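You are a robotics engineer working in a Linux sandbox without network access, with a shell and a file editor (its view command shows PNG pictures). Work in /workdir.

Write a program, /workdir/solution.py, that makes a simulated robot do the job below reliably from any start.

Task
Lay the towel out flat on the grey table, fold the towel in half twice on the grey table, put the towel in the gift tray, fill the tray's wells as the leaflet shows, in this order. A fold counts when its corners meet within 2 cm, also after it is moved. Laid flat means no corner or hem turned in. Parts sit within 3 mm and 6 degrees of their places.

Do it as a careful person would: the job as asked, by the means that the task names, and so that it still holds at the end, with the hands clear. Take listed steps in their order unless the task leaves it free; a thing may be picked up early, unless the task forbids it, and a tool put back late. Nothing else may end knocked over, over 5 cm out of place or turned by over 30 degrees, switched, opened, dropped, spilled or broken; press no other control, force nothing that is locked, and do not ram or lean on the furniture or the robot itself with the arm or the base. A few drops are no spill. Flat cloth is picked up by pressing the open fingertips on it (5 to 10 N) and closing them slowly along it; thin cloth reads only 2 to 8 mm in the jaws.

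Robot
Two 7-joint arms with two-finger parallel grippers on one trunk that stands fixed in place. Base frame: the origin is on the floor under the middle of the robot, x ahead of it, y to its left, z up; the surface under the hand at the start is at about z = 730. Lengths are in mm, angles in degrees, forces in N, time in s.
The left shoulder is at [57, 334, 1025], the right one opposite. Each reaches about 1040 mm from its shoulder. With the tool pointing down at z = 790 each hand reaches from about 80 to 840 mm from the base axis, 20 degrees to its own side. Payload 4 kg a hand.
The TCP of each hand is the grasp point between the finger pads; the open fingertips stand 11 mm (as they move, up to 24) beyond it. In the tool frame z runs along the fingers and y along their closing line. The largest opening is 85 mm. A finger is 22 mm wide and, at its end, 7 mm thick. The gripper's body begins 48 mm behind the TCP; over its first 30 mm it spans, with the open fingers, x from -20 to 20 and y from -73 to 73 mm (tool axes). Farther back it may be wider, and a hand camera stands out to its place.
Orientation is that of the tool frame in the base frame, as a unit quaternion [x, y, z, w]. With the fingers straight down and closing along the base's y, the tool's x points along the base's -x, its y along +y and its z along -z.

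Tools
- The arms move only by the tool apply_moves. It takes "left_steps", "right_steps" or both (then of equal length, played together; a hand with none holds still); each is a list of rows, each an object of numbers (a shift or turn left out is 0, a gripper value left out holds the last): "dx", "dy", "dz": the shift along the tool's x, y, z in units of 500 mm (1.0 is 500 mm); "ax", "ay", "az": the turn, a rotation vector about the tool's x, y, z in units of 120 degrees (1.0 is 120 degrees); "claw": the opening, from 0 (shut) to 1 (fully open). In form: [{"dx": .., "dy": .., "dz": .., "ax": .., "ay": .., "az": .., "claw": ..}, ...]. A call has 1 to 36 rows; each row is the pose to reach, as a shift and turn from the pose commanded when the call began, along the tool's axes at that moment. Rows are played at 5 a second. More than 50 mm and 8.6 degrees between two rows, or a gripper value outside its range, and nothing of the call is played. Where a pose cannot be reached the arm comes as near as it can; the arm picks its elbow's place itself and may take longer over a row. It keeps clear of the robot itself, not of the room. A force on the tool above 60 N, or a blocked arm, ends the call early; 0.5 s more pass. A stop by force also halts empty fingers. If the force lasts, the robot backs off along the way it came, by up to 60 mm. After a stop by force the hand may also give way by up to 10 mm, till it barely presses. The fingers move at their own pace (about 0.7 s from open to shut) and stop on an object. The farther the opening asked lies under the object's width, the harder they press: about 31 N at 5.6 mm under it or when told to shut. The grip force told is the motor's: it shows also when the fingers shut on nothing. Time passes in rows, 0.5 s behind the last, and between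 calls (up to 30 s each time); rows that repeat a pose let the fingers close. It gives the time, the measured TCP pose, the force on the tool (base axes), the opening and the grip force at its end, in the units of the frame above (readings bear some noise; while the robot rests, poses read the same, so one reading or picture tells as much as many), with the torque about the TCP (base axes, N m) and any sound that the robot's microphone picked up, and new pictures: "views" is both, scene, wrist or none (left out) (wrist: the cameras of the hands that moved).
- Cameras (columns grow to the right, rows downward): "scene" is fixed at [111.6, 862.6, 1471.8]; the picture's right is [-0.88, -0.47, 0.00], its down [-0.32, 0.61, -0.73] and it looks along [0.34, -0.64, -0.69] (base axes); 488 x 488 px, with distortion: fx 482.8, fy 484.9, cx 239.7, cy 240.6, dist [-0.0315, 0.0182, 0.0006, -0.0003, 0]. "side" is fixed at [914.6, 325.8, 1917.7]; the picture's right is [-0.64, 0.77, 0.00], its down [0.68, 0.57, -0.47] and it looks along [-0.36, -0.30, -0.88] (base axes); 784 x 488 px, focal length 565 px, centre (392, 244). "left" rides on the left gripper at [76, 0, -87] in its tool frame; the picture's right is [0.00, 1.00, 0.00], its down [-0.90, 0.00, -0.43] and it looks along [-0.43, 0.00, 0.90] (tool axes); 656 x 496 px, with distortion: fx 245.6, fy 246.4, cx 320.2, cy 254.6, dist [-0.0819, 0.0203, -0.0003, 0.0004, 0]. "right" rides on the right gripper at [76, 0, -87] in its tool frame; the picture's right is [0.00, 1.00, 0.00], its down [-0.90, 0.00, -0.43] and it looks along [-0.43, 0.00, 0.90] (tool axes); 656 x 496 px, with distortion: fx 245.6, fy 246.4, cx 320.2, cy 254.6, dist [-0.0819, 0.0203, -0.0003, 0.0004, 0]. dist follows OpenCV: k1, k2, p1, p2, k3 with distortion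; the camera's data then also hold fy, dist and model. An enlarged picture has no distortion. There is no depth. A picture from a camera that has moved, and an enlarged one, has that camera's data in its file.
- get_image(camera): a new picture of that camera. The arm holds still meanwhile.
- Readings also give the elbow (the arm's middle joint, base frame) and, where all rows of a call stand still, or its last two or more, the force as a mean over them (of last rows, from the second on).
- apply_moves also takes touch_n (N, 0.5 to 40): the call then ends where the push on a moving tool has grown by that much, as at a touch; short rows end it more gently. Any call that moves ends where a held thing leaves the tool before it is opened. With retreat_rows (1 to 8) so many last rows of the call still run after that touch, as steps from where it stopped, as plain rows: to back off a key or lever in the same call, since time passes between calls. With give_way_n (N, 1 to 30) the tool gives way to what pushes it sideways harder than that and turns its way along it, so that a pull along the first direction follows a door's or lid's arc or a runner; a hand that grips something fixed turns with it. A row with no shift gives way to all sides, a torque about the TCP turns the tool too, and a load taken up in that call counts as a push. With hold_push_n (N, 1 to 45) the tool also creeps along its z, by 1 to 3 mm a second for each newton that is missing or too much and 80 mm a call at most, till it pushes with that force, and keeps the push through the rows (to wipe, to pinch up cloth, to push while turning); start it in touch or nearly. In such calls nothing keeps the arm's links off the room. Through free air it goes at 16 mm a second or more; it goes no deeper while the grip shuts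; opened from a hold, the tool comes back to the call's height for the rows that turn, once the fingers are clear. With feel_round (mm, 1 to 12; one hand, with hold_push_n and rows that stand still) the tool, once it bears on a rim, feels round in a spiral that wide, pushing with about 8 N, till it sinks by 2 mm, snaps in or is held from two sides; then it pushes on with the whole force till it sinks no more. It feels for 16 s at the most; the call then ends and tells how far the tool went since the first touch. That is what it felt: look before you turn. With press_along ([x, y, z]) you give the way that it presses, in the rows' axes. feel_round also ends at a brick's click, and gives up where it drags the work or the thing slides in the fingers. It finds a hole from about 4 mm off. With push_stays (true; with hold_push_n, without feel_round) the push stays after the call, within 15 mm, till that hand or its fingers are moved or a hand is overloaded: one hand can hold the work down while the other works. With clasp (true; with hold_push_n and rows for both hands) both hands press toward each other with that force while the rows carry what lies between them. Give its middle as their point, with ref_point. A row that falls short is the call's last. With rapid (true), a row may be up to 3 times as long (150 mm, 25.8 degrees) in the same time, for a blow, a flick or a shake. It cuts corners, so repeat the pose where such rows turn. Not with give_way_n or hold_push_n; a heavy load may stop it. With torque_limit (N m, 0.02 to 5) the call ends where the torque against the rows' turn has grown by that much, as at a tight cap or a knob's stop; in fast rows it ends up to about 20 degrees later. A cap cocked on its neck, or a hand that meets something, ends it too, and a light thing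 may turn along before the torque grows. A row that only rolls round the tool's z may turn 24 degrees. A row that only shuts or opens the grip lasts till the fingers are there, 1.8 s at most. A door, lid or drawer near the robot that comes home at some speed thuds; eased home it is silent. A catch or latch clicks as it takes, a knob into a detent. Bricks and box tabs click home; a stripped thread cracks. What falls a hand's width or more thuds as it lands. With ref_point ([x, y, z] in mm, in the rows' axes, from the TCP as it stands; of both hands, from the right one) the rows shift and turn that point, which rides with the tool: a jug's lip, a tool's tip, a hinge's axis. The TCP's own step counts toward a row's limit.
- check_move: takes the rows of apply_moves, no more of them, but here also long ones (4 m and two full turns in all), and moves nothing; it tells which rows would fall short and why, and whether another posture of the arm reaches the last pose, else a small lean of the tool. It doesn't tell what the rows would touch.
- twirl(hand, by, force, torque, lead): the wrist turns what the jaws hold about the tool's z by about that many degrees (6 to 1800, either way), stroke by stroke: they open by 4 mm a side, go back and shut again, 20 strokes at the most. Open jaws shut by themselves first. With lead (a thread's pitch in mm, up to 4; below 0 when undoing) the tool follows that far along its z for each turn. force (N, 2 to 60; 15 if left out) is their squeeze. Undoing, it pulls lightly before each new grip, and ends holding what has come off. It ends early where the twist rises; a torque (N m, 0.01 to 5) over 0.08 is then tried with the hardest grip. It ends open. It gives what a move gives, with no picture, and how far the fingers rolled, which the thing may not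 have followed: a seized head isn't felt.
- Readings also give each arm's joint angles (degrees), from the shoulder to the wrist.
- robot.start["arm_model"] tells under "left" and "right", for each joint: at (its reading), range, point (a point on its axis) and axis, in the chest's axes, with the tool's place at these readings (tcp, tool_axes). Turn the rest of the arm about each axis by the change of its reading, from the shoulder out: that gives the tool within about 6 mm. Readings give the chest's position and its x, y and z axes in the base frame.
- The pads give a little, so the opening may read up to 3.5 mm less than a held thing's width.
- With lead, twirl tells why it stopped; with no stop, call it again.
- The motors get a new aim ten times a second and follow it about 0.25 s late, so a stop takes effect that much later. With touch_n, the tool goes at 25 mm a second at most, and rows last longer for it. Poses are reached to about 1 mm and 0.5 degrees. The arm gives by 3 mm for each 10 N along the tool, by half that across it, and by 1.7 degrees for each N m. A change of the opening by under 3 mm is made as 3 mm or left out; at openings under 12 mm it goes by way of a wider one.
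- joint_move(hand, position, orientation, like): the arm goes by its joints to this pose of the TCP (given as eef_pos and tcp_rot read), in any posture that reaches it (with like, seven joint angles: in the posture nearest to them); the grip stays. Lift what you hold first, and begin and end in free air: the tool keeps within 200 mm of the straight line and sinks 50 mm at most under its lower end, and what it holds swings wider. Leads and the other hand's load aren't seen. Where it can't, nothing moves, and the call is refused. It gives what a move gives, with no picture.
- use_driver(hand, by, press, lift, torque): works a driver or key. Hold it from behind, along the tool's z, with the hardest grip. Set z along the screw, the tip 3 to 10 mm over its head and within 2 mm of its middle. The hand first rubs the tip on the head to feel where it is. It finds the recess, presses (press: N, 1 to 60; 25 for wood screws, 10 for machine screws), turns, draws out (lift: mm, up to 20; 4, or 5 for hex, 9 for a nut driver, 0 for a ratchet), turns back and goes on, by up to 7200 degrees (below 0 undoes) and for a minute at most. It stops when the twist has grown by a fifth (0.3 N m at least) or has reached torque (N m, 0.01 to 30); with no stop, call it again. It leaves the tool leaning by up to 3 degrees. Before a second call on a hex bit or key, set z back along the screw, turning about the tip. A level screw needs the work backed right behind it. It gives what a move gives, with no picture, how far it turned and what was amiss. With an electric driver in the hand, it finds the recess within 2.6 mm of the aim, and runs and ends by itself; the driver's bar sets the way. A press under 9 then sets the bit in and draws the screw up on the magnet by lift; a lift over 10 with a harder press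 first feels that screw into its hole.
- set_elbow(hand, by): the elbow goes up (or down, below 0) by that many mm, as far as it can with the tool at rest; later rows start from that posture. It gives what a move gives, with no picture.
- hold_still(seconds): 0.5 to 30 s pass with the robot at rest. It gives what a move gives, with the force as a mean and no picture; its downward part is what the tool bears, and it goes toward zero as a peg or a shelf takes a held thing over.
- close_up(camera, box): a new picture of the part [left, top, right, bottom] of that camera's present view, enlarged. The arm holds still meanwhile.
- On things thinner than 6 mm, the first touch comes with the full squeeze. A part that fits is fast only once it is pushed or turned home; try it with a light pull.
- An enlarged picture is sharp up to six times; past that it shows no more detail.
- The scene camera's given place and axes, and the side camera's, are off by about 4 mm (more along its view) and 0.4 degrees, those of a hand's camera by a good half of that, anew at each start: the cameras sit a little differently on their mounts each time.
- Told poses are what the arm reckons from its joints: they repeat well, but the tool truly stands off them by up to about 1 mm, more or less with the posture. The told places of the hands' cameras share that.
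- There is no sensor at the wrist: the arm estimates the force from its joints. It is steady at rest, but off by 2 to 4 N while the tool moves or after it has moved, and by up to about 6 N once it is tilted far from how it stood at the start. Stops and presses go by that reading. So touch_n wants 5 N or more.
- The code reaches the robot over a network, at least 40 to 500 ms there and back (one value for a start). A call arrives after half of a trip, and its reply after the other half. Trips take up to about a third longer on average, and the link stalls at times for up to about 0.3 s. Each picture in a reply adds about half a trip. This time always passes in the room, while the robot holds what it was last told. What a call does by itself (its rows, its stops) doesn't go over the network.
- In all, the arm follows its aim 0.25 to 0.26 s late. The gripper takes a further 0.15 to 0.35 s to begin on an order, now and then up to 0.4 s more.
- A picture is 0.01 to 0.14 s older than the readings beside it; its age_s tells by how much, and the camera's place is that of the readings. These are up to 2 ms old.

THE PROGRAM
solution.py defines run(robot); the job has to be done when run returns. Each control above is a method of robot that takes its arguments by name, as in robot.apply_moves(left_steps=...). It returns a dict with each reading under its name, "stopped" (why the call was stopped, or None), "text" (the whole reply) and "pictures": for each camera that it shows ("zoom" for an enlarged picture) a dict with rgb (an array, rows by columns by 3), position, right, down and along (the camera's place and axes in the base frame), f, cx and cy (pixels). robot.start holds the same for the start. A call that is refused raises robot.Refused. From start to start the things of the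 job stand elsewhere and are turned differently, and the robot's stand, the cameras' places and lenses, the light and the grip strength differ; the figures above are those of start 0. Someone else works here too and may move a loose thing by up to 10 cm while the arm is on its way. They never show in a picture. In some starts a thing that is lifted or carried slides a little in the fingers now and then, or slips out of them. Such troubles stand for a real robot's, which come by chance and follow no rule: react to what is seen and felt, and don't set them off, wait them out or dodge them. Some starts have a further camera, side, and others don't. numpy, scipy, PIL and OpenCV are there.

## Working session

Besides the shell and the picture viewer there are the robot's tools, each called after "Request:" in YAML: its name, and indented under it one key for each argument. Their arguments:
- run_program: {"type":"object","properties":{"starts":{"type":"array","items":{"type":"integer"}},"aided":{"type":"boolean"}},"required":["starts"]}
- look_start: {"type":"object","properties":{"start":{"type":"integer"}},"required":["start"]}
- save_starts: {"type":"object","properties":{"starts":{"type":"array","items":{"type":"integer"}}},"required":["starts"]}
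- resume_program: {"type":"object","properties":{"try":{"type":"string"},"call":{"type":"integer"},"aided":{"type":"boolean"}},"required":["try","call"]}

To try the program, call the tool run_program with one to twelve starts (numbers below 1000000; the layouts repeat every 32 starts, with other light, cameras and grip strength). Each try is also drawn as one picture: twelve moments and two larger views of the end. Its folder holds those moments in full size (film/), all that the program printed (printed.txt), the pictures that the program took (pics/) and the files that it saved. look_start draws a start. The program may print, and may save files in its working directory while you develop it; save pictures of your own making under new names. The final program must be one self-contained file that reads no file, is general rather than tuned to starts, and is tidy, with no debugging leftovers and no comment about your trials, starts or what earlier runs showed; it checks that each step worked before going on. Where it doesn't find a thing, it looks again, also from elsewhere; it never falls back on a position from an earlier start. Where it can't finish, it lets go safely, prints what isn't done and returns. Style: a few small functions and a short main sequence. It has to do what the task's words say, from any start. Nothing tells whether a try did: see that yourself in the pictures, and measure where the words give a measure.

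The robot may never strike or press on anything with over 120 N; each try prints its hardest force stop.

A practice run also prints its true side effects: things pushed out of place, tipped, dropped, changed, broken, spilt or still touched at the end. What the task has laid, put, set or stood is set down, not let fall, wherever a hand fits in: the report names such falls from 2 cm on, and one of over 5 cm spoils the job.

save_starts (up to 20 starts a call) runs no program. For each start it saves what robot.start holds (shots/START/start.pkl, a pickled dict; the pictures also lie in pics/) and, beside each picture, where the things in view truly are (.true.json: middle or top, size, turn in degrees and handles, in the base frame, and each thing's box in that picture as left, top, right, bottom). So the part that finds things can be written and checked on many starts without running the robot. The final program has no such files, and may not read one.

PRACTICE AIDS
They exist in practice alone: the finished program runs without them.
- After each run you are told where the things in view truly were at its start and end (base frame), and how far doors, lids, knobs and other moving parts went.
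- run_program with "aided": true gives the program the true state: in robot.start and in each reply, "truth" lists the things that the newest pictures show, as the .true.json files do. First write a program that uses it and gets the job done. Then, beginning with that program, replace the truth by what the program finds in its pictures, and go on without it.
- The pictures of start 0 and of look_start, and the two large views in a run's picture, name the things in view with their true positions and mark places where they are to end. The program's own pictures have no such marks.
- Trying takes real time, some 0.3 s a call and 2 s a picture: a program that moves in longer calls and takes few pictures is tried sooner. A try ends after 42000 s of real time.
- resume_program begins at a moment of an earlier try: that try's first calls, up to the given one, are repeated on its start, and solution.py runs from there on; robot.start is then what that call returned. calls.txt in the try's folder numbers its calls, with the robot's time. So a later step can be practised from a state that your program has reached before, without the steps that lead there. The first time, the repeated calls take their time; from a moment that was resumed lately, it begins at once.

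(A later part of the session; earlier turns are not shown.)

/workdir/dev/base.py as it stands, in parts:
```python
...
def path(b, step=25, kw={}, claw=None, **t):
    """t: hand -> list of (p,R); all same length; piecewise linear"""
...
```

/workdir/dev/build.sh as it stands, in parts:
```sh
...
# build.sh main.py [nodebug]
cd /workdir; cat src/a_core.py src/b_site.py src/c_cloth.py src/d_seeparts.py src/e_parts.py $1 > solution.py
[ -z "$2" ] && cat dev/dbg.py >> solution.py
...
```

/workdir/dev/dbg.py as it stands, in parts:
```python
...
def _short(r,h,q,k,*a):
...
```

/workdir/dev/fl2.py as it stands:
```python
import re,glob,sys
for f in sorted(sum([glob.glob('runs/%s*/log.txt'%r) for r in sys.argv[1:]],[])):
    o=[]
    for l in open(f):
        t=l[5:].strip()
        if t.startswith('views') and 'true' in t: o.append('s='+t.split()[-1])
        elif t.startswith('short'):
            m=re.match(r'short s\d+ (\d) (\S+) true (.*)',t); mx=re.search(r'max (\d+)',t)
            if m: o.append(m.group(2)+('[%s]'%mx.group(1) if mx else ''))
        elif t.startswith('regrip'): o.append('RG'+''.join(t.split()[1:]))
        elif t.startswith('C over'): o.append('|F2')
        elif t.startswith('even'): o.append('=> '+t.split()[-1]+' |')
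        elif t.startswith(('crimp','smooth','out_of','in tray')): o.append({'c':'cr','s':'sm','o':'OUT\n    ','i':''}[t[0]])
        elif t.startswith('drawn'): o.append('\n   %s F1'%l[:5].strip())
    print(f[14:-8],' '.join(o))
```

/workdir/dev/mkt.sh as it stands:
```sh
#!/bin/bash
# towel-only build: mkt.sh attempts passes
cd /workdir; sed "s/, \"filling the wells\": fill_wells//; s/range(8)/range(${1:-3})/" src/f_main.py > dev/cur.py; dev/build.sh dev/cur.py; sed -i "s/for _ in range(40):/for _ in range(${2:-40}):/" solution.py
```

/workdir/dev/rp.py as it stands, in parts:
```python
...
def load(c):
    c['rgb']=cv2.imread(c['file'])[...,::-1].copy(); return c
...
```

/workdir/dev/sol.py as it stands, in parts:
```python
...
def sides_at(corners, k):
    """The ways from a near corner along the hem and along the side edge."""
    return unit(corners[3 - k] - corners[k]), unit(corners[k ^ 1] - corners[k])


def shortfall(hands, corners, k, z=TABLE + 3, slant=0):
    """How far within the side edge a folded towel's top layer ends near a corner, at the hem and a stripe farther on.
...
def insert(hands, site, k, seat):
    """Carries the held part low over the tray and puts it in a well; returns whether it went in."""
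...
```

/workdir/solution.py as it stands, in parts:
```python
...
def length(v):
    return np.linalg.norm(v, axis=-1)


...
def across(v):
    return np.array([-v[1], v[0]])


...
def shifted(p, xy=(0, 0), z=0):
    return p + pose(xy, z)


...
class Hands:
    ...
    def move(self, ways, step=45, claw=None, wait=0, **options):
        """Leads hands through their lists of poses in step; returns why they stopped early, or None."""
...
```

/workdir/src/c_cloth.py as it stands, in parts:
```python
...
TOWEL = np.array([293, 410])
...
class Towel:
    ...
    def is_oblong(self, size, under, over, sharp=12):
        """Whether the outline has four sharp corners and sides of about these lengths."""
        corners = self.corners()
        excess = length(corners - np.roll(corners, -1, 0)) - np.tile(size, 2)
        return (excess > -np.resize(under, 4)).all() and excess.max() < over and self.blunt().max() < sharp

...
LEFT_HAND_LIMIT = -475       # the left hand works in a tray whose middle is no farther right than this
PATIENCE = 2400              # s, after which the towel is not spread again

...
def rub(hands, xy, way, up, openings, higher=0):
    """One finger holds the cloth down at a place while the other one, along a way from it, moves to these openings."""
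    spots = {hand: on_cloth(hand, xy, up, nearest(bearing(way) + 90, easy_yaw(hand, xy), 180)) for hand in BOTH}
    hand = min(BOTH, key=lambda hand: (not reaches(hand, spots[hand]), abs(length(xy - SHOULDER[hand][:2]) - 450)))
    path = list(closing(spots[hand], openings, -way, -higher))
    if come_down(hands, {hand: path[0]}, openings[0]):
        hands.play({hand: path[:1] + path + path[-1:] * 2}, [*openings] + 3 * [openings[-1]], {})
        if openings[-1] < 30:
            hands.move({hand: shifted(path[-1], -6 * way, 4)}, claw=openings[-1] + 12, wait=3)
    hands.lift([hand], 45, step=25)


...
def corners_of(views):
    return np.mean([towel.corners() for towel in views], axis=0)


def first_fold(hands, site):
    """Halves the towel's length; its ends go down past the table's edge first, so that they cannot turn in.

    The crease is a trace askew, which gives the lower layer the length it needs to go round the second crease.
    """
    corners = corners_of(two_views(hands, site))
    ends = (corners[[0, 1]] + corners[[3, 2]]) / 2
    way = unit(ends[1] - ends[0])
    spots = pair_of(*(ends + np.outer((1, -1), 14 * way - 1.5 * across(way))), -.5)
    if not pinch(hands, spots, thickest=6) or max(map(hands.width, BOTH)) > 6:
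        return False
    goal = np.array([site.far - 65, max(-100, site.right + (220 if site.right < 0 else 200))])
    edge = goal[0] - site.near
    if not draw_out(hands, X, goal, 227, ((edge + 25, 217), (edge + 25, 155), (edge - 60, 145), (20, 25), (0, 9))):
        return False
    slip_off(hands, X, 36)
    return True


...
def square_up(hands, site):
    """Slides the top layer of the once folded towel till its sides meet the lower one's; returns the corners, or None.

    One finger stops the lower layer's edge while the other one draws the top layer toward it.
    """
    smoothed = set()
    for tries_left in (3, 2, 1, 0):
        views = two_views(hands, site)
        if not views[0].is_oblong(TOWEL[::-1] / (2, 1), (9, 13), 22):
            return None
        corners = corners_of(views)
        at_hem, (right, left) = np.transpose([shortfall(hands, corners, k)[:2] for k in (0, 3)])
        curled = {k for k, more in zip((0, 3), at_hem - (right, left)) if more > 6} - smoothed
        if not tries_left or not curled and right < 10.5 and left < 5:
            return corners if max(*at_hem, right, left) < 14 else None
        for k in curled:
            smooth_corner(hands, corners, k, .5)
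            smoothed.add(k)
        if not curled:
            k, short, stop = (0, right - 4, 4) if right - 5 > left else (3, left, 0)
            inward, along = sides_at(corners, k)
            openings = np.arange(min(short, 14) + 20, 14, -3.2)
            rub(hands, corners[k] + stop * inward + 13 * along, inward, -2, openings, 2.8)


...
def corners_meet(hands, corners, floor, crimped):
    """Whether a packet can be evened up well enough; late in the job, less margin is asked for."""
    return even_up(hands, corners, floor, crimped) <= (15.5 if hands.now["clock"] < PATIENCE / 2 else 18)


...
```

View /workdir/dev/m.png

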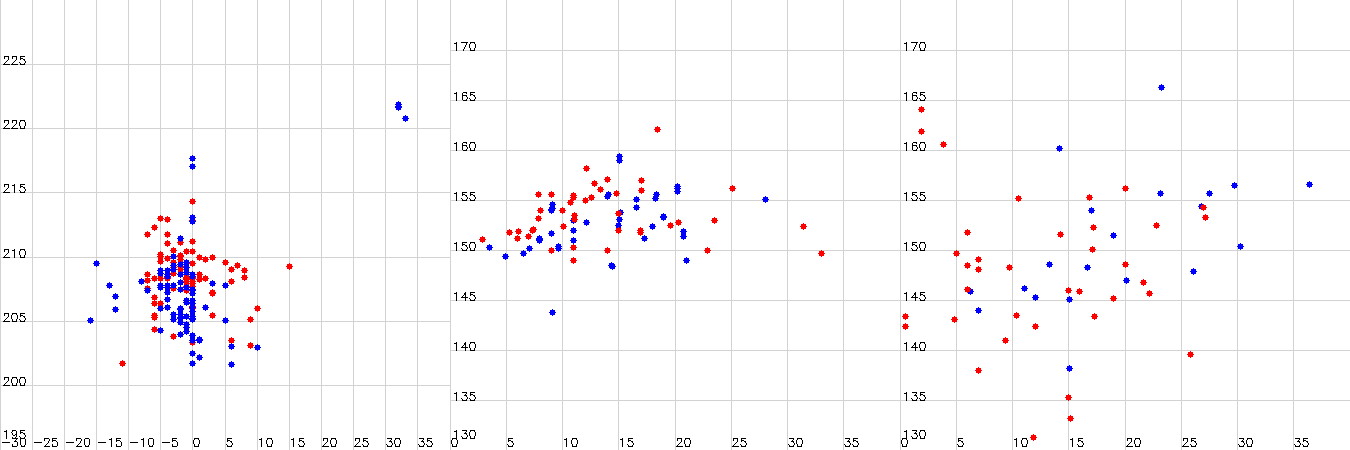

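```bash
cd /workdir; python3 dev/fl2.py 159; for s in 224 226 231 232 233 235 228; do echo == $s; awk '/drawn/{f=1} f' runs/166_start$s/log.txt | grep "short\|C over\|pinch\|crimp\|even" | head -18 | sed 's/  */ /g; s/ lean [0-9]*//g; s/ short s[0-9]*//; s/^ *[0-9]* //; s/true //; s/([-0-9,]*)//g' ; done
```

```text
200 
   337 F1 s=-0.5 0/0 2/2 RG28l8.4 |F2 20/20[19] 17/18[18] 14/16[17] 14/14[16] cr 14/16[17] 11/14[13] => #216 | 16/14[14] 6/9[8] => #247 | 
203 
   473 F1 s=10.5 2/1 11/10 s=-6.5 2/1 0/1 |F2 24/23[26] 18/19[22] 16/19[21] 16/18[19] cr 14/19[18] 12/18[18] => #304 |  OUT
    
210 
   294 F1 s=11.0 10/10 2/1 s=11.5 0/12 2/1 s=9.0 0/10 1/0 |F2 18/17[12] 10/12[11] cr 6/10[7] => #227 | 5/6[5] => #250 | 
216 sm sm sm 
   399 F1 s=6.5 1/2 0/2 |F2 12/9[27] cr 10/10[29] => #219 | 22/18[25] 10/10[26] => #249 | 
217 
   282 F1 s=9.0 10/9 2/1 |F2 18/18[24] 15/14[21] 14/14[22] 12/12[18] cr 13/13[18] => #187 | 31/26[29] 26/28[30] 26/28[40] => #224 |  OUT
    
218 
   258 F1 s=3.5 5/6 0/2 |F2 6/8[11] cr 3/4[9] => #154 | 24/20[24] 14/16[17] 8/14[13] => #191 | 
219 
   212 F1 s=-0.5 2/2 2/2 |F2 12/13[14] cr 11/10[13] => #154 | 19/16[18] 9/9[14] => #184 | 
222 sm sm 
   295 F1 s=-7.0 0/0 5/6 s=-5.5 0/0 3/4 |F2 32/19[34] sm 28/18[34] 18/12[31] sm 16/12[28] cr 18/10[25] sm 15/14[26] 18/13[26] => #221 | 43/34[43] sm 43/32[43] 19/17[23] 17/15[20] 9/12[21] => #271 | 
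34 
   271 F1 s=4.5 6/5 0/2 |F2 sm sm 
   792 F1 s=30.5 sm
74 
   241 F1 s=6.5 10/8 0/4 |F2 15/16[15] 12/14[12] cr 9/13[11] => #168 | 10/12[11] => #191 | 
76 
   170 F1 s=-25.5 
   480 F1 s=0.0 0/1 2/3 |F2 17/18[15] 12/12[15] cr 10/12[13] => #257 | 20/19[15] 12/12[12] => #288 | 
83 
   229 F1 s=-1.5 0/1 4/3 |F2 11/10[12] cr 8/6[11] => #149 | 31/26[30] 1/12[23] => #179 | 
== 224
0 4/4 -12,5,2 -8,0,1
3 4/2 -11,4,2 -10,-1,1
pinch l w 6.8 F 4 r w 7.2 F 8
C over 377,222,3 378,228,2 379,180,15 376,180,20 w 4.8 4.8
3 20/20 1,10,16 -2,2,12 1,-1,2 2,-3,1 max 20
3 6/7 5,-2,15 0,-4,6 3,-4,2 5,-6,1 max 14
crimp
3 3/6 3,-4,14 0,-7,9 3,-4,2 4,-5,1 max 13
even 3.0 #189
pinch l w 11.2 F 7 r w 6.8 F 5
3 24/21 2,18,21 3,3,17 3,4,8 4,3,6 max 21
3 13/13 4,5,22 1,0,11 2,4,7 3,3,6 max 16
even 13.0 #219
== 226
0 8/7 -7,7,4 -5,1,3
3 0/0 -8,-1,12 -7,2,6
pinch l w 6.0 F 5 r w 3.1 F 7
C over 427,353,13 426,350,6 428,306,22 429,305,44 w 4.8 3.1
3 16/18 1,6,9 2,2,7 3,-1,6 2,3,4 max 8
3 12/13 0,6,9 3,-2,6 1,0,6 3,1,3 max 10
crimp
3 8/10 3,2,8 4,0,6 5,-2,5 5,1,3 max 6
even 8.0 #178
pinch l w 10.3 F 3 r w 10.3 F 7
3 24/22 6,2,13 3,18,12 4,2,11 5,4,9 max 16
3 12/14 6,4,12 1,0,10 3,-1,10 3,3,7 max 7
even 11.5 #208
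== 231
0 0/6 6,17,26 5,1,3
3 1/1 -1,0,9 2,2,7
pinch l w 6.8 F 5 r w 3.6 F 11
C over 338,130,32 337,131,42 326,177,8 330,175,6 w 5.7 3.1
3 22/31 3,11,13 2,-2,5 2,-3,3 5,-1,1 max 18
3 19/32 5,8,16 4,-2,5 4,-4,3 7,-2,1 max 18
3 10/21 -2,3,7 -5,-4,4 -4,-5,3 -2,-3,1 max 10
crimp
3 5/17 6,-3,10 7,-9,5 8,-8,3 10,-6,1 max 10
even 9.4 #427
pinch l w 8.1 F 10 r w 8.3 F 7
3 23/22 -9,12,15 -6,0,9 -9,2,9 -7,3,7 max 13
3 10/14 -4,3,11 -4,-3,9 -7,-2,8 -5,-1,6 max 7
even 9.5 #457
== 232
0 8/8 -1,6,2 1,0,1
3 0/0 0,1,9 1,8,5
pinch l w 3.6 F 4 r w 4.3 F 3
C over 328,41,15 328,42,43 328,91,9 329,85,5 w 3.6 4.0
3 18/24 -9,9,16 -9,1,7 -8,-1,6 -7,6,3 max 14
3 14/22 -7,5,16 -7,-1,7 -6,-3,6 -6,4,3 max 13
3 4/12 -6,1,8 -6,-4,7 -4,-5,6 -5,1,3 max 7
crimp
3 9/15 -6,1,13 -7,-2,6 -6,-3,5 -5,4,2 max 11
even 8.7 #190
pinch l w 9.2 F 5 r w 10.0 F 2
3 14/16 -10,9,18 -7,0,13 -7,0,11 -6,2,8 max 12
3 8/14 -6,2,18 -6,-2,12 -6,-1,10 -4,0,8 max 10
even 8.5 #221
== 233
0 6/6 3,5,5 3,0,2
3 2/0 4,-1,11 2,0,1
pinch l w 6.8 F 4 r w 4.3 F 4
C over 285,40,12 282,40,15 279,87,10 277,86,1 w 4.0 4.3
3 19/18 -4,6,19 -8,0,18 -5,-3,7 -7,0,1 max 19
3 8/10 -8,-7,14 -4,-1,11 -4,-3,5 -7,0,1 max 14
crimp
3 2/6 8,-7,14 4,-9,13 7,-4,4 6,-1,1 max 14
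even 2.5 #173
pinch l w 10.4 F 6 r w 7.6 F 3
3 10/10 -5,2,20 -8,2,18 -7,2,11 -9,2,6 max 14
even 10.0 #196
== 235
0 5/5 -10,3,4 -4,0,1
3 0/1 -11,1,2 -9,4,1
pinch l w 7.2 F 5 r w 7.2 F 4
C over 328,457,2 330,454,1 330,410,13 331,403,44 w 4.4 4.0
3 16/17 3,7,17 0,-4,5 0,0,3 2,2,1 max 17
3 17/18 3,8,18 0,-4,5 1,0,3 4,3,1 max 18
3 13/14 6,3,19 1,-4,3 2,3,2 4,7,1 max 18
crimp
3 6/12 4,0,12 0,-4,4 1,4,3 3,8,1 max 13
even 6.5 #177
SHORT l [513, 388, 730, 173, 1, 10] at [510, 353, 725, 173] r [332, 410, 730, -7, 1, 10] at [327, 376, 725, -7] n: row 4 (row 4: joint 4 at its end (1 is at the shoulder); short by 5.0 mm and 0.0 degrees) left joints allow a turn about the tool's z of: [230.0, -230.0] right joints allow a turn about the tool's 
pinch l w 9.2 F 19 r w 11.6 F 12
3 32/28 0,25,16 2,5,10 2,6,8 6,3,7 max 25
3 23/26 4,15,20 9,3,7 10,-1,7 13,-2,6 max 24
3 14/20 10,3,24 14,-9,8 13,-2,7 16,-8,6 max 22
3 7/12 7,3,11 10,-9,10 12,-6,8 16,-9,7 max 16
even 7.0 #220
== 228
0 4/4 -13,3,7 -11,-1,1
3 2/1 -9,0,2 -8,0,1
pinch l w 4.8 F 2 r w 4.8 F 8
C over 375,175,3 377,176,1 382,132,15 384,132,30 w 4.8 3.2
3 22/24 2,3,14 0,15,14 -1,14,2 0,14,1 max 17
3 31/30 6,15,33 0,14,4 5,-2,4 6,30,1 max 35
3 21/28 13,6,33 10,29,3 9,13,2 14,-3,1 max 38
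even 21.0 #162
pinch l w 2.3 F 0
pinch l w 4.8 F 10 r w 4.8 F 8
pinch l w 2.3 F 10 r w 7.5 F 12
pinch l w 2.0 F 5 r w 2.9 F 6
0 2/1 -8,1,16 -1,24,12
3 12/10 -9,11,4 -5,0,2
pinch l w 4.0 F 12 r w 3.6 F 10
pinch l w 5.2 F 8 r w 4.4 F 8
pinch l w 2.0 F 0
pinch l w 4.0 F 14 r w 11.6 F 7
```

```bash
cd /workdir; cat > dev/ov.py <<'E'
import sys,glob,pickle; sys.path.insert(0,'dev')
from sol import *
class H:
    def look(s,*a,**k): return s.cam
for d in sorted(sum([glob.glob('runs/%s*/'%r) for r in sys.argv[1:]],[])):
    ref=None; o=''
    for f in sorted(glob.glob(d+'*_short.pkl')):
        D=pickle.load(open(f,'rb')); t=[t for t in D['truth'] or [] if t['name']=='towel']
        if not t or D['k']!=3: continue
        c=np.array(t[0]['own_corners']); h=H(); h.cam=D['cam']; r=shortfall(h,D['q'],3,*D['a'])
        if not D['a']:
            inward=sides_at(D['q'],3)[0]; ref=r[2]; left=np.argsort(-c[:,1])[:2]; l2=[i for i in left if i in(0,3)]; l1=[i for i in left if i in(1,2)]
            if len(l1)!=1: ref=None; continue
            l2,l1=l2[0],l1[0]
            if c[[0,3],2].sum()<c[[1,2],2].sum(): l1,l2=l2,l1
            order=[l1,l2,3-l2,3-l1]; o=' F1 %d,%d'%tuple((c[order[:2],:2]-ref)@inward)
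        elif D['a'][0]<735 and ref is not None:
            o+=' | e%d s%d/%d T %d,%d,%d,%d'%((r[2]-ref)@inward,*r[:2],*((c[order,:2]-ref)@inward))
    if '|' in o: print(d[14:-1],o)
E
python3 dev/ov.py 159 166
```

```text
200  F1 2,1 | e3 s20/20 T 6,5,6,20 | e5 s17/17 T 7,6,2,18 | e-3 s14/15 T -2,-3,-8,6 | e-2 s13/14 T -2,-3,-7,6 | e-4 s14/16 T -3,-4,-8,6 | e-13 s10/14 T -13,-14,-19,-8
203  F1 -1,-1 | e-20 s24/23 T -26,-25,-13,-2 | e-28 s18/19 T -34,-33,-25,-15 | e-36 s15/18 T -44,-43,-39,-26 | e-35 s15/18 T -41,-41,-38,-25 | e-37 s14/19 T -43,-43,-40,-29 | e-45 s12/18 T -53,-53,-52,-39
210  F1 5,-1 | e13 s18/17 T 14,8,8,19 | e4 s9/11 T 3,-2,-2,8 | e1 s6/9 T 0,-5,-4,-2
216  F1 15,2 | e3 s12/9 T 25,14,6,11 | e1 s10/10 T 25,12,2,9
217  F1 9,1 | e11 s18/17 T 19,10,9,26 | e10 s15/14 T 19,10,8,21 | e8 s13/13 T 19,9,7,18 | e9 s12/12 T 19,9,8,19 | e4 s13/13 T 14,4,3,13
218  F1 0,-2 | e4 s6/7 T 8,4,-2,4 | e4 s3/4 T 6,2,-2,2
219  F1 0,1 | e7 s12/13 T 7,9,5,15 | e2 s11/10 T 4,5,1,9
222  F1 0,1 | e7 s32/19 T 7,9,5,36 | e2 s27/17 T 1,2,-2,28 | e-6 s18/12 T -9,-8,-14,12 | e-14 s16/12 T -19,-18,-24,1 | e-25 s18/10 T -28,-26,-32,-9 | e-28 s15/13 T -33,-32,-38,-14 | e-29 s17/13 T -32,-31,-37,-13
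74  F1 1,-2 | e8 s15/16 T 8,4,2,14 | e-3 s12/13 T -2,-7,-9,2 | e-8 s9/13 T -7,-12,-14,-5
76  F1 1,0 | e7 s17/17 T 9,9,16,10 | e2 s11/12 T 10,10,7,2 | e1 s10/12 T 7,7,6,0
83  F1 0,3 | e-9 s11/10 T 2,4,-6,-2 | e-10 s7/5 T 1,3,-7,-5
224  F1 -1,4 | e8 s19/20 T 5,7,11,19 | e1 s5/7 T -4,-2,-2,0 | e0 s3/6 T -4,-3,-6,-3
225  F1 1,3 | e5 s20/22 T 11,9,5,19 | e0 s21/22 T 9,7,-2,15 | e-9 s20/24 T 2,1,-13,4 | e-8 s19/23 T 4,2,-14,3 | e-11 s14/16 T 0,-2,-15,0 | e-21 s14/20 T -7,-11,-28,-12 | e-22 s14/20 T -10,-13,-30,-14
226  F1 2,-1 | e-14 s15/17 T -11,-15,-12,-8 | e-23 s12/13 T -21,-25,-23,-16 | e-26 s8/10 T -24,-28,-26,-23
227  F1 10,5 | e15 s20/20 T 22,13,21,30 | e2 s4/19 T 7,0,4,13 | e1 s3/15 T 3,-2,3,7
229  F1 2,5 | e-8 s20/20 T 3,6,-7,6 | e-17 s9/12 T 0,1,-16,-11 | e-18 s7/12 T -3,-1,-20,-15
231  F1 2,0 | e8 s21/31 T 7,5,6,20 | e0 s19/31 T -2,-4,-2,8 | e-10 s9/21 T -13,-15,-14,-6 | e-9 s5/17 T -15,-17,-18,-12
232  F1 8,1 | e5 s18/23 T 11,4,7,15 | e-3 s14/21 T 1,-6,-4,2 | e-7 s4/12 T -5,-12,-11,-5 | e-13 s8/15 T -8,-16,-15,-11
233  F1 0,-1 | e5 s19/18 T 5,2,6,12 | e0 s8/9 T 0,-2,-5,0 | e-2 s2/5 T -4,-7,-11,-10
235  F1 4,1 | e-16 s16/17 T -12,-16,-20,-7 | e-17 s17/17 T -13,-17,-21,-8 | e-26 s13/14 T -18,-22,-30,-22 | e-27 s6/12 T -18,-22,-31,-26
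```

```bash
cd /workdir; python3 - <<'E'
p='src/c_cloth.py'; s=open(p).read()
old='''            hands.move({hand: shifted(path[-1], -6 * way, 4)}, claw=openings[-1] + 12, wait=3)
'''
new='''            hands.move({hand: shifted(path[-1], z=6)})
            hands.move({hand: shifted(path[-1], -6 * way, 8)}, claw=openings[-1] + 12, wait=3)
'''
assert old in s; s=s.replace(old,new)
s=s.replace("14 * way - 1.5 * across(way)","14 * way - 2.6 * across(way)")
old='''        if not views[0].is_oblong(TOWEL[::-1] / (2, 1), (9, 13), 22):
            return None
        corners = corners_of(views)
'''
new='''        corners = corners_of(views)
        hems_apart = length(corners[[0, 3]] - corners[[1, 2]]).max() > TOWEL[1] / 2 + 10
        if hems_apart or not views[0].is_oblong(TOWEL[::-1] / (2, 1), (9, 13), 22):
            return None
'''
assert old in s; s=s.replace(old,new)
s=s.replace("right < 10.5 and left < 5","right < 11 and left < 4").replace("(0, right - 4, 4) if right - 5 > left","(0, right - 6, 6) if right - 7 > left")
open(p,'w').write(s)
E
dev/mkt.sh; sed -i 's/^PATIENCE = 2400 /PATIENCE = 620 /; s/< PATIENCE \/ 2 else/< 1200 else/' solution.py
```

```text
(no output)
```

Request:
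run_program:
  starts: [223,225,227,228,229,230,234,236,237,238,239,240]
  aided: true

```text
start 223: the program ran to its end; ended at 354 s after 174 calls; force stops 0; side effects: none; picture: runs/169_start223/film.png
truly, at the start (base frame, mm): towel middle [548.0, 47.0, 754.0], its own corners [[551.0, 168.0, 731.0], [520.0, 48.0, 731.0], [463.0, -45.0, 735.0], [627.0, 101.0, 731.0]], 20% lying open; grey table top [615.0, -45.0, 730.0], turned -90.0 degrees; gift tray top [475.0, -349.0, 735.0], turned -90.0 degrees; cedar block middle [415.0, 354.0, 752.0], turned 145.0 degrees; cedar block middle [706.0, 147.0, 752.0], turned 119.0 degrees; soap bar middle [502.0, 342.0, 752.0], turned -71.0 degrees; teal mending spool middle [527.0, 413.0, 753.0], turned 10.0 degrees; yellow mending spool middle [433.0, 281.0, 753.0], turned 166.0 degrees; cream mending spool middle [707.0, 328.0, 753.0], turned -17.0 degrees; gift tray leaflet middle [772.0, -296.0, 863.0], turned -83.0 degrees; gift tray middle [475.0, -375.0, 745.0], turned -90.0 degrees
truly, at the end (base frame, mm): towel middle [464.0, -357.0, 740.0], its own corners [[361.0, -292.0, 740.0], [363.0, -294.0, 738.0], [360.0, -301.0, 743.0], [366.0, -292.0, 741.0]], 25% lying open; grey table top [615.0, -45.0, 730.0], turned -90.0 degrees; gift tray top [475.0, -349.0, 735.0], turned -90.0 degrees; cedar block middle [415.0, 354.0, 752.0], turned 145.0 degrees; cedar block middle [706.0, 147.0, 752.0], turned 119.0 degrees; soap bar middle [502.0, 342.0, 752.0], turned -71.0 degrees; teal mending spool middle [527.0, 413.0, 753.0], turned 10.0 degrees; yellow mending spool middle [350.0, 402.0, 753.0], turned -174.0 degrees; cream mending spool middle [707.0, 328.0, 753.0], turned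 -17.0 degrees; gift tray middle [475.0, -375.0, 745.0], turned -90.0 degrees; gift tray leaflet middle [772.0, -296.0, 863.0], turned -83.0 degrees; stretcher middle [530.0, -632.0, 747.0], turned 0.0 degrees; hand wheel middle [350.0, -660.0, 761.0], turned 90.0 degrees; loom beam middle [524.0, -690.0, 743.0], turned -90.0 degrees
Done: the folded towel is in the gift tray and the six wells are filled.

start 225: the program ran to its end; ended at 523 s after 256 calls; force stops 0; side effects: none; picture: runs/169_start225/film.png
truly, at the start (base frame, mm): towel middle [557.0, -58.0, 751.0], its own corners [[573.0, 53.0, 731.0], [525.0, -92.0, 731.0], [456.0, -161.0, 741.0], [654.0, -21.0, 731.0]], 20% lying open; grey table top [615.0, -45.0, 730.0], turned -90.0 degrees; gift tray top [475.0, -349.0, 735.0], turned -90.0 degrees; cedar block middle [347.0, 434.0, 752.0], turned 171.0 degrees; cedar block middle [622.0, 221.0, 752.0], turned 43.0 degrees; soap bar middle [709.0, 178.0, 752.0], turned -76.0 degrees; teal mending spool middle [532.0, 305.0, 753.0], turned -134.0 degrees; yellow mending spool middle [347.0, 288.0, 753.0], turned -57.0 degrees; cream mending spool middle [633.0, 308.0, 753.0], turned 132.0 degrees; gift tray leaflet middle [774.0, -142.0, 863.0], turned -79.0 degrees; gift tray middle [475.0, -375.0, 745.0], turned -90.0 degrees
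truly, at the end (base frame, mm): towel middle [465.0, -360.0, 740.0], its own corners [[380.0, -262.0, 738.0], [374.0, -275.0, 739.0], [378.0, -286.0, 736.0], [379.0, -285.0, 737.0]], 27% lying open; grey table top [615.0, -45.0, 730.0], turned -90.0 degrees; gift tray top [475.0, -350.0, 735.0], turned -90.0 degrees; cedar block middle [347.0, 434.0, 752.0], turned 171.0 degrees; cedar block middle [726.0, 267.0, 752.0], turned 47.0 degrees; soap bar middle [709.0, 178.0, 752.0], turned -76.0 degrees; teal mending spool middle [530.0, 357.0, 753.0], turned -127.0 degrees; yellow mending spool middle [365.0, 358.0, 753.0], turned -45.0 degrees; cream mending spool middle [635.0, 358.0, 753.0], turned 137.0 degrees; gift tray middle [475.0, -376.0, 745.0], turned -90.0 degrees; stretcher middle [530.0, -632.0, 747.0], turned 0.0 degrees; hand wheel middle [350.0, -660.0, 761.0], turned 90.0 degrees; gift tray leaflet middle [774.0, -142.0, 863.0], turned -79.0 degrees; loom beam middle [524.0, -690.0, 743.0], turned -90.0 degrees
Done: the folded towel is in the gift tray and the six wells are filled.

start 227: the program ran to its end; ended at 653 s after 308 calls; force stops 0; side effects: none; picture: runs/169_start227/film.png
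truly, at the start (base frame, mm): towel middle [675.0, 51.0, 756.0], its own corners [[648.0, 166.0, 736.0], [631.0, 41.0, 731.0], [614.0, -52.0, 731.0], [761.0, 128.0, 733.0]], 22% lying open; grey table top [715.0, 55.0, 730.0], turned -90.0 degrees; gift tray top [575.0, -249.0, 735.0], turned -90.0 degrees; cedar block middle [554.0, 425.0, 752.0], turned 3.0 degrees; cedar block middle [487.0, 315.0, 752.0], turned 121.0 degrees; soap bar middle [626.0, 477.0, 752.0], turned -93.0 degrees; teal mending spool middle [434.0, 370.0, 753.0], turned 70.0 degrees; yellow mending spool middle [624.0, 384.0, 753.0], turned -119.0 degrees; cream mending spool middle [789.0, 290.0, 753.0], turned 73.0 degrees; gift tray middle [575.0, -275.0, 745.0], turned -90.0 degrees
truly, at the end (base frame, mm): towel middle [540.0, 100.0, 743.0], its own corners [[526.0, 153.0, 770.0], [557.0, 245.0, 733.0], [573.0, 235.0, 731.0], [531.0, -52.0, 748.0]], 30% lying open; grey table top [715.0, 55.0, 730.0], turned -90.0 degrees; gift tray top [575.0, -249.0, 735.0], turned -90.0 degrees; cedar block middle [470.0, 517.0, 752.0], turned 17.0 degrees; cedar block middle [695.0, 515.0, 752.0], turned 140.0 degrees; soap bar middle [626.0, 477.0, 752.0], turned -93.0 degrees; teal mending spool middle [440.0, 456.0, 753.0], turned 83.0 degrees; yellow mending spool middle [529.0, 501.0, 753.0], turned -104.0 degrees; cream mending spool middle [740.0, 457.0, 753.0], turned 87.0 degrees; hand wheel middle [450.0, -560.0, 761.0], turned 90.0 degrees; thumb nut middle [450.0, -630.0, 736.0], turned -90.0 degrees; thumb nut middle [450.0, -690.0, 736.0], turned -90.0 degrees; stretcher middle [630.0, -532.0, 747.0], turned 0.0 degrees; gift tray middle [575.0, -275.0, 745.0], turned -90.0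 degrees; heddle block middle [450.0, -750.0, 762.0], turned -90.0 degrees; loom beam middle [624.0, -590.0, 743.0], turned -90.0 degrees
Beginning anew at 231 s: the first fold came out uneven.
Not done: folding and packing the towel (the towel would not lie flat and fold evenly).

start 228: the program ran to its end; ended at 684 s after 311 calls; force stops 0; side effects: none; picture: runs/169_start228/film.png
truly, at the start (base frame, mm): towel middle [569.0, 74.0, 756.0], its own corners [[527.0, 192.0, 745.0], [528.0, 81.0, 736.0], [494.0, -27.0, 741.0], [644.0, 123.0, 731.0]], 19% lying open; grey table top [615.0, 5.0, 730.0], turned -90.0 degrees; gift tray top [475.0, -299.0, 735.0], turned -90.0 degrees; cedar block middle [641.0, 275.0, 752.0], turned -147.0 degrees; cedar block middle [519.0, 275.0, 752.0], turned 43.0 degrees; soap bar middle [356.0, 403.0, 752.0], turned -13.0 degrees; teal mending spool middle [304.0, 482.0, 753.0], turned -87.0 degrees; yellow mending spool middle [521.0, 414.0, 753.0], turned -144.0 degrees; cream mending spool middle [453.0, 486.0, 753.0], turned 178.0 degrees; gift tray leaflet middle [809.0, -231.0, 863.0], turned -90.0 degrees; gift tray middle [475.0, -325.0, 745.0], turned -90.0 degrees
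truly, at the end (base frame, mm): towel middle [460.0, -311.0, 741.0], its own corners [[359.0, -244.0, 737.0], [364.0, -257.0, 738.0], [359.0, -240.0, 742.0], [361.0, -246.0, 747.0]], 25% lying open; grey table top [615.0, 5.0, 730.0], turned -90.0 degrees; gift tray top [475.0, -299.0, 735.0], turned -90.0 degrees; cedar block middle [725.0, 286.0, 752.0], turned -146.0 degrees; cedar block middle [607.0, 408.0, 752.0], turned 57.0 degrees; soap bar middle [356.0, 403.0, 752.0], turned -13.0 degrees; teal mending spool middle [304.0, 482.0, 753.0], turned -87.0 degrees; yellow mending spool middle [521.0, 414.0, 753.0], turned -144.0 degrees; cream mending spool middle [453.0, 486.0, 753.0], turned 178.0 degrees; gift tray middle [475.0, -325.0, 745.0], turned -90.0 degrees; stretcher middle [530.0, -582.0, 747.0], turned 0.0 degrees; hand wheel middle [350.0, -610.0, 761.0], turned 90.0 degrees; gift tray leaflet middle [809.0, -231.0, 863.0], turned -90.0 degrees; loom beam middle [524.0, -640.0, 743.0], turned -90.0 degrees
Done: the folded towel is in the gift tray and the six wells are filled.

start 229: the program ran to its end; ended at 656 s after 312 calls; force stops 0; side effects: none; picture: runs/169_start229/film.png
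truly, at the start (base frame, mm): towel middle [459.0, 95.0, 753.0], its own corners [[422.0, 207.0, 736.0], [425.0, 84.0, 731.0], [418.0, -11.0, 732.0], [524.0, 160.0, 731.0]], 20% lying open; grey table top [615.0, 55.0, 730.0], turned -90.0 degrees; gift tray top [475.0, -249.0, 735.0], turned -90.0 degrees; cedar block middle [469.0, 332.0, 752.0], turned 77.0 degrees; cedar block middle [436.0, 454.0, 752.0], turned 10.0 degrees; soap bar middle [614.0, 397.0, 752.0], turned -32.0 degrees; teal mending spool middle [359.0, 399.0, 753.0], turned 163.0 degrees; yellow mending spool middle [526.0, 377.0, 753.0], turned -126.0 degrees; cream mending spool middle [524.0, 494.0, 753.0], turned -127.0 degrees; gift tray middle [475.0, -275.0, 745.0], turned -90.0 degrees; gift tray leaflet middle [794.0, -121.0, 863.0], turned -87.0 degrees
truly, at the end (base frame, mm): towel middle [570.0, 174.0, 740.0], its own corners [[606.0, -69.0, 747.0], [489.0, 296.0, 734.0], [525.0, 243.0, 743.0], [443.0, 138.0, 741.0]], 34% lying open; grey table top [615.0, 55.0, 730.0], turned -90.0 degrees; gift tray top [475.0, -249.0, 735.0], turned -90.0 degrees; cedar block middle [682.0, 457.0, 752.0], turned 88.0 degrees; cedar block middle [436.0, 454.0, 752.0], turned 10.0 degrees; soap bar middle [726.0, 383.0, 752.0], turned -35.0 degrees; teal mending spool middle [351.0, 459.0, 753.0], turned 173.0 degrees; yellow mending spool middle [607.0, 488.0, 753.0], turned -116.0 degrees; cream mending spool middle [524.0, 494.0, 753.0], turned -127.0 degrees; gift tray middle [475.0, -275.0, 745.0], turned -90.0 degrees; hand wheel middle [350.0, -560.0, 761.0], turned 90.0 degrees; stretcher middle [530.0, -532.0, 747.0], turned 0.0 degrees; loom beam middle [524.0, -590.0, 743.0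], turned -90.0 degrees
Beginning anew at 510 s: the corners did not meet in the second fold.
Not done: folding and packing the towel (the towel would not lie flat and fold evenly).

start 230: the program ran to its end; ended at 655 s after 298 calls; force stops 0; side effects: none; picture: runs/169_start230/film.png
truly, at the start (base frame, mm): towel middle [497.0, -68.0, 756.0], its own corners [[511.0, 44.0, 731.0], [452.0, -47.0, 731.0], [393.0, -111.0, 743.0], [596.0, -40.0, 731.0]], 21% lying open; grey table top [565.0, -45.0, 730.0], turned -90.0 degrees; gift tray top [425.0, -349.0, 735.0], turned -90.0 degrees; cedar block middle [327.0, 319.0, 752.0], turned -8.0 degrees; cedar block middle [381.0, 304.0, 752.0], turned 8.0 degrees; soap bar middle [298.0, 372.0, 752.0], turned 112.0 degrees; teal mending spool middle [658.0, 248.0, 753.0], turned 84.0 degrees; yellow mending spool middle [512.0, 356.0, 753.0], turned -8.0 degrees; cream mending spool middle [717.0, 111.0, 753.0], turned 107.0 degrees; gift tray leaflet middle [734.0, -264.0, 863.0], turned -79.0 degrees; gift tray middle [425.0, -375.0, 745.0], turned -90.0 degrees
truly, at the end (base frame, mm): towel middle [487.0, 41.0, 738.0], its own corners [[549.0, 221.0, 766.0], [368.0, -82.0, 744.0], [522.0, -174.0, 739.0], [510.0, 224.0, 734.0]], 40% lying open; grey table top [565.0, -45.0, 730.0], turned -90.0 degrees; gift tray top [425.0, -349.0, 735.0], turned -90.0 degrees; cedar block middle [376.0, 391.0, 752.0], turned 3.0 degrees; cedar block middle [451.0, 421.0, 752.0], turned 24.0 degrees; soap bar middle [298.0, 372.0, 752.0], turned 112.0 degrees; teal mending spool middle [658.0, 248.0, 753.0], turned 84.0 degrees; yellow mending spool middle [512.0, 356.0, 753.0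], turned -8.0 degrees; cream mending spool middle [717.0, 111.0, 753.0], turned 107.0 degrees; gift tray middle [425.0, -375.0, 745.0], turned -90.0 degrees; stretcher middle [480.0, -632.0, 747.0], turned 0.0 degrees; hand wheel middle [300.0, -660.0, 761.0], turned 90.0 degrees; gift tray leaflet middle [734.0, -264.0, 863.0], turned -79.0 degrees; loom beam middle [474.0, -690.0, 743.0], turned -90.0 degrees
Beginning anew at 413 s: the corners did not meet in the second fold.
Not done: folding and packing the towel (the towel would not lie flat and fold evenly).

start 234: the program ran to its end; ended at 441 s after 215 calls; force stops 0; side effects: none; picture: runs/169_start234/film.png
truly, at the start (base frame, mm): towel middle [529.0, -1.0, 752.0], its own corners [[543.0, 108.0, 731.0], [473.0, 2.0, 731.0], [445.0, -109.0, 752.0], [581.0, 41.0, 731.0]], 19% lying open; grey table top [615.0, -45.0, 730.0], turned -90.0 degrees; gift tray top [475.0, -349.0, 735.0], turned -90.0 degrees; cedar block middle [582.0, 382.0, 752.0], turned 70.0 degrees; cedar block middle [477.0, 401.0, 752.0], turned -97.0 degrees; soap bar middle [672.0, 275.0, 752.0], turned -9.0 degrees; teal mending spool middle [543.0, 319.0, 753.0], turned 126.0 degrees; yellow mending spool middle [594.0, 210.0, 753.0], turned 148.0 degrees; cream mending spool middle [443.0, 236.0, 753.0], turned -51.0 degrees; gift tray leaflet middle [753.0, -226.0, 863.0], turned -95.0 degrees; gift tray middle [475.0, -375.0, 745.0], turned -90.0 degrees
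truly, at the end (base frame, mm): towel middle [467.0, -359.0, 740.0], its own corners [[375.0, -283.0, 738.0], [375.0, -286.0, 736.0], [374.0, -285.0, 750.0], [378.0, -285.0, 746.0]], 25% lying open; grey table top [615.0, -45.0, 730.0], turned -90.0 degrees; gift tray top [475.0, -349.0, 735.0], turned -90.0 degrees; cedar block middle [582.0, 382.0, 752.0], turned 70.0 degrees; cedar block middle [477.0, 401.0, 752.0], turned -97.0 degrees; soap bar middle [727.0, 237.0, 752.0], turned -12.0 degrees; teal mending spool middle [740.0, 327.0, 753.0], turned 127.0 degrees; yellow mending spool middle [665.0, 357.0, 753.0], turned 162.0 degrees; cream mending spool middle [394.0, 356.0, 753.0], turned -33.0 degrees; gift tray middle [475.0, -375.0, 745.0], turned -90.0 degrees; gift tray leaflet middle [753.0, -226.0, 863.0], turned -95.0 degrees; stretcher middle [530.0, -632.0, 747.0], turned 0.0 degrees; hand wheel middle [350.0, -660.0, 761.0], turned 90.0 degrees; loom beam middle [524.0, -690.0, 743.0], turned -90.0 degrees
Done: the folded towel is in the gift tray and the six wells are filled.

start 236: the program ran to its end; ended at 652 s after 286 calls; force stops 0; side effects: none; picture: runs/169_start236/film.png
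truly, at the start (base frame, mm): towel middle [399.0, -152.0, 751.0], its own corners [[354.0, -34.0, 731.0], [392.0, -148.0, 733.0], [337.0, -254.0, 736.0], [493.0, -93.0, 731.0]], 23% lying open; grey table top [515.0, -145.0, 730.0], turned -90.0 degrees; gift tray top [375.0, -449.0, 735.0], turned -90.0 degrees; cedar block middle [535.0, 218.0, 752.0], turned -171.0 degrees; cedar block middle [334.0, 240.0, 752.0], turned 19.0 degrees; soap bar middle [699.0, 83.0, 752.0], turned 82.0 degrees; teal mending spool middle [238.0, 108.0, 753.0], turned 129.0 degrees; yellow mending spool middle [597.0, 104.0, 753.0], turned 122.0 degrees; cream mending spool middle [407.0, 266.0, 753.0], turned -132.0 degrees; gift tray leaflet middle [684.0, -277.0, 863.0], turned -99.0 degrees; gift tray middle [375.0, -475.0, 745.0], turned -90.0 degrees; stretcher middle [430.0, -732.0, 747.0], turned 0.0 degrees; loom beam middle [424.0, -790.0, 743.0], turned -90.0 degrees
truly, at the end (base frame, mm): towel middle [367.0, -81.0, 741.0], its own corners [[468.0, -59.0, 731.0], [293.0, 48.0, 736.0], [333.0, 84.0, 744.0], [383.0, -225.0, 754.0]], 36% lying open; grey table top [515.0, -145.0, 730.0], turned -90.0 degrees; gift tray top [375.0, -449.0, 735.0], turned -90.0 degrees; cedar block middle [567.0, 259.0, 752.0], turned -166.0 degrees; cedar block middle [334.0, 240.0, 752.0], turned 19.0 degrees; soap bar middle [699.0, 83.0, 752.0], turned 82.0 degrees; teal mending spool middle [492.0, 290.0, 753.0], turned -176.0 degrees; yellow mending spool middle [627.0, 139.0, 753.0], turned 126.0 degrees; cream mending spool middle [407.0, 266.0, 753.0], turned -132.0 degrees
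Beginning anew at 250 s: the first fold came out uneven.
Not done: folding and packing the towel (the towel would not lie flat and fold evenly).

start 237: the program ran to its end; ended at 433 s after 211 calls; force stops 0; side effects: none; picture: runs/169_start237/film.png
truly, at the start (base frame, mm): towel middle [483.0, 255.0, 751.0], its own corners [[458.0, 400.0, 737.0], [442.0, 258.0, 731.0], [387.0, 205.0, 746.0], [590.0, 279.0, 731.0]], 21% lying open; grey table top [615.0, 255.0, 730.0], turned -90.0 degrees; gift tray top [475.0, -49.0, 735.0], turned -90.0 degrees; cedar block middle [486.0, 574.0, 752.0], turned 124.0 degrees; cedar block middle [622.0, 587.0, 752.0], turned -91.0 degrees; soap bar middle [407.0, 624.0, 752.0], turned -73.0 degrees; teal mending spool middle [609.0, 651.0, 753.0], turned -40.0 degrees; yellow mending spool middle [314.0, 564.0, 753.0], turned 159.0 degrees; cream mending spool middle [543.0, 491.0, 753.0], turned 48.0 degrees; gift tray middle [475.0, -75.0, 745.0], turned -90.0 degrees
truly, at the end (base frame, mm): towel middle [466.0, -64.0, 742.0], its own corners [[375.0, 6.0, 737.0], [374.0, 5.0, 736.0], [366.0, 2.0, 750.0], [367.0, 10.0, 744.0]], 23% lying open; grey table top [615.0, 255.0, 730.0], turned -90.0 degrees; gift tray top [475.0, -49.0, 735.0], turned -90.0 degrees; cedar block middle [439.0, 702.0, 752.0], turned 139.0 degrees; cedar block middle [724.0, 538.0, 752.0], turned -99.0 degrees; soap bar middle [560.0, 717.0, 752.0], turned -75.0 degrees; teal mending spool middle [609.0, 651.0, 753.0], turned -40.0 degrees; yellow mending spool middle [335.0, 657.0, 753.0], turned 167.0 degrees; cream mending spool middle [515.0, 657.0, 753.0], turned 65.0 degrees; gift tray middle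 [475.0, -75.0, 745.0], turned -90.0 degrees; stretcher middle [530.0, -332.0, 747.0], turned 0.0 degrees; hand wheel middle [350.0, -360.0, 761.0], turned 90.0 degrees; gift tray leaflet middle [796.0, 69.0, 863.0], turned -93.0 degrees; loom beam middle [524.0, -390.0, 743.0], turned -90.0 degrees
Done: the folded towel is in the gift tray and the six wells are filled.

start 238: the program ran to its end; ended at 672 s after 303 calls; force stops 0; side effects: none; picture: runs/169_start238/film.png
truly, at the start (base frame, mm): towel middle [522.0, 40.0, 750.0], its own corners [[516.0, 161.0, 731.0], [514.0, -2.0, 731.0], [435.0, -61.0, 734.0], [563.0, 76.0, 731.0]], 19% lying open; grey table top [615.0, -45.0, 730.0], turned -90.0 degrees; gift tray top [475.0, -349.0, 735.0], turned -90.0 degrees; cedar block middle [706.0, 160.0, 752.0], turned 22.0 degrees; cedar block middle [349.0, 199.0, 752.0], turned -108.0 degrees; soap bar middle [429.0, 313.0, 752.0], turned -23.0 degrees; teal mending spool middle [632.0, 250.0, 753.0], turned 109.0 degrees; yellow mending spool middle [516.0, 292.0, 753.0], turned 95.0 degrees; cream mending spool middle [338.0, 391.0, 753.0], turned -69.0 degrees; gift tray leaflet middle [768.0, -198.0, 863.0], turned -100.0 degrees; gift tray middle [475.0, -375.0, 745.0], turned -90.0 degrees
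truly, at the end (base frame, mm): towel middle [477.0, -18.0, 733.0], its own corners [[375.0, 135.0, 731.0], [376.0, 122.0, 731.0], [390.0, -177.0, 731.0], [378.0, -157.0, 731.0]], 50% lying open; grey table top [615.0, -45.0, 730.0], turned -90.0 degrees; gift tray top [475.0, -349.0, 735.0], turned -90.0 degrees; cedar block middle [706.0, 160.0, 752.0], turned 22.0 degrees; cedar block middle [427.0, 403.0, 752.0], turned -72.0 degrees; soap bar middle [592.0, 388.0, 752.0], turned -14.0 degrees; teal mending spool middle [726.0, 252.0, 753.0], turned 110.0 degrees; yellow mending spool middle [516.0, 358.0, 753.0], turned 103.0 degrees; cream mending spool middle [338.0, 391.0, 753.0], turned -69.0 degrees; gift tray middle [475.0, -375.0, 745.0], turned -90.0 degrees; hand wheel middle [350.0, -660.0, 761.0], turned 90.0 degrees; stretcher middle [530.0, -632.0, 747.0], turned 0.0 degrees
Beginning anew at 295 s: the first fold came out uneven.
Beginning anew at 664 s: the first fold came out uneven.
Not done: folding and packing the towel (the towel would not lie flat and fold evenly).

start 239: the program ran to its end; ended at 628 s after 268 calls; force stops 0; side effects: none; picture: runs/169_start239/film.png
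truly, at the start (base frame, mm): towel middle [509.0, -169.0, 753.0], its own corners [[426.0, -63.0, 731.0], [470.0, -189.0, 731.0], [468.0, -260.0, 739.0], [511.0, -106.0, 732.0]], 20% lying open; grey table top [565.0, -145.0, 730.0], turned -90.0 degrees; gift tray top [425.0, -449.0, 735.0], turned -90.0 degrees; cedar block middle [596.0, 209.0, 752.0], turned 168.0 degrees; cedar block middle [357.0, 260.0, 752.0], turned -132.0 degrees; soap bar middle [635.0, 139.0, 752.0], turned 155.0 degrees; teal mending spool middle [498.0, 160.0, 753.0], turned -165.0 degrees; yellow mending spool middle [446.0, 299.0, 753.0], turned -41.0 degrees; cream mending spool middle [556.0, 112.0, 753.0], turned 116.0 degrees; gift tray leaflet middle [683.0, -301.0, 863.0], turned -90.0 degrees; gift tray middle [425.0, -475.0, 745.0], turned -90.0 degrees; stretcher middle [480.0, -732.0, 747.0], turned 0.0 degrees
truly, at the end (base frame, mm): towel middle [505.0, -92.0, 737.0], its own corners [[418.0, -37.0, 737.0], [431.0, -46.0, 732.0], [511.0, -255.0, 742.0], [530.0, -241.0, 731.0]], 30% lying open; grey table top [565.0, -145.0, 730.0], turned -90.0 degrees; gift tray top [425.0, -449.0, 735.0], turned -90.0 degrees; cedar block middle [677.0, 214.0, 752.0], turned 171.0 degrees; cedar block middle [357.0, 260.0, 752.0], turned -132.0 degrees; soap bar middle [709.0, 137.0, 752.0], turned 156.0 degrees; teal mending spool middle [617.0, 289.0, 753.0], turned -148.0 degrees; yellow mending spool middle [446.0, 299.0, 753.0], turned -41.0 degrees; cream mending spool middle [527.0, 258.0, 753.0], turned 131.0 degrees; gift tray leaflet middle [695.0, -304.0, 863.0], turned -92.0 degrees
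Beginning anew at 254 s: the hands did not hold the towel through the first fold.
Beginning anew at 350 s: the hands did not hold the towel through the first fold.
Beginning anew at 451 s: the first fold came out uneven.
Not done: folding and packing the towel (the towel would not lie flat and fold evenly).

start 240: the program ran to its end; ended at 472 s after 237 calls; force stops 0; side effects: none; picture: runs/169_start240/film.png
truly, at the start (base frame, mm): towel middle [545.0, 59.0, 757.0], its own corners [[509.0, 163.0, 738.0], [496.0, 37.0, 731.0], [498.0, -39.0, 776.0], [592.0, 143.0, 731.0]], 19% lying open; grey table top [615.0, -45.0, 730.0], turned -90.0 degrees; gift tray top [475.0, -349.0, 735.0], turned -90.0 degrees; cedar block middle [468.0, 249.0, 752.0], turned 12.0 degrees; cedar block middle [328.0, 255.0, 752.0], turned -162.0 degrees; soap bar middle [386.0, 358.0, 752.0], turned -95.0 degrees; teal mending spool middle [403.0, 244.0, 753.0], turned 106.0 degrees; yellow mending spool middle [589.0, 261.0, 753.0], turned -16.0 degrees; cream mending spool middle [710.0, 337.0, 753.0], turned -107.0 degrees; gift tray leaflet middle [781.0, -303.0, 863.0], turned -100.0 degrees; gift tray middle [475.0, -375.0, 745.0], turned -90.0 degrees
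truly, at the end (base frame, mm): towel middle [451.0, -352.0, 740.0], its own corners [[364.0, -267.0, 737.0], [368.0, -269.0, 736.0], [365.0, -278.0, 747.0], [367.0, -264.0, 739.0]], 26% lying open; grey table top [615.0, -45.0, 730.0], turned -90.0 degrees; gift tray top [475.0, -349.0, 735.0], turned -90.0 degrees; cedar block middle [532.0, 415.0, 752.0], turned 33.0 degrees; cedar block middle [337.0, 415.0, 752.0], turned -129.0 degrees; soap bar middle [386.0, 358.0, 752.0], turned -95.0 degrees; teal mending spool middle [473.0, 355.0, 753.0], turned 123.0 degrees; yellow mending spool middle [591.0, 355.0, 753.0], turned -6.0 degrees; cream mending spool middle [710.0, 337.0, 753.0], turned -107.0 degrees; gift tray middle [475.0, -375.0, 745.0], turned -90.0 degrees; gift tray leaflet middle [781.0, -303.0, 863.0], turned -100.0 degrees; stretcher middle [530.0, -632.0, 747.0], turned 0.0 degrees; hand wheel middle [350.0, -660.0, 761.0], turned 90.0 degrees; loom beam middle [524.0, -690.0, 743.0], turned -90.0 degrees
Done: the folded towel is in the gift tray and the six wells are filled.
```

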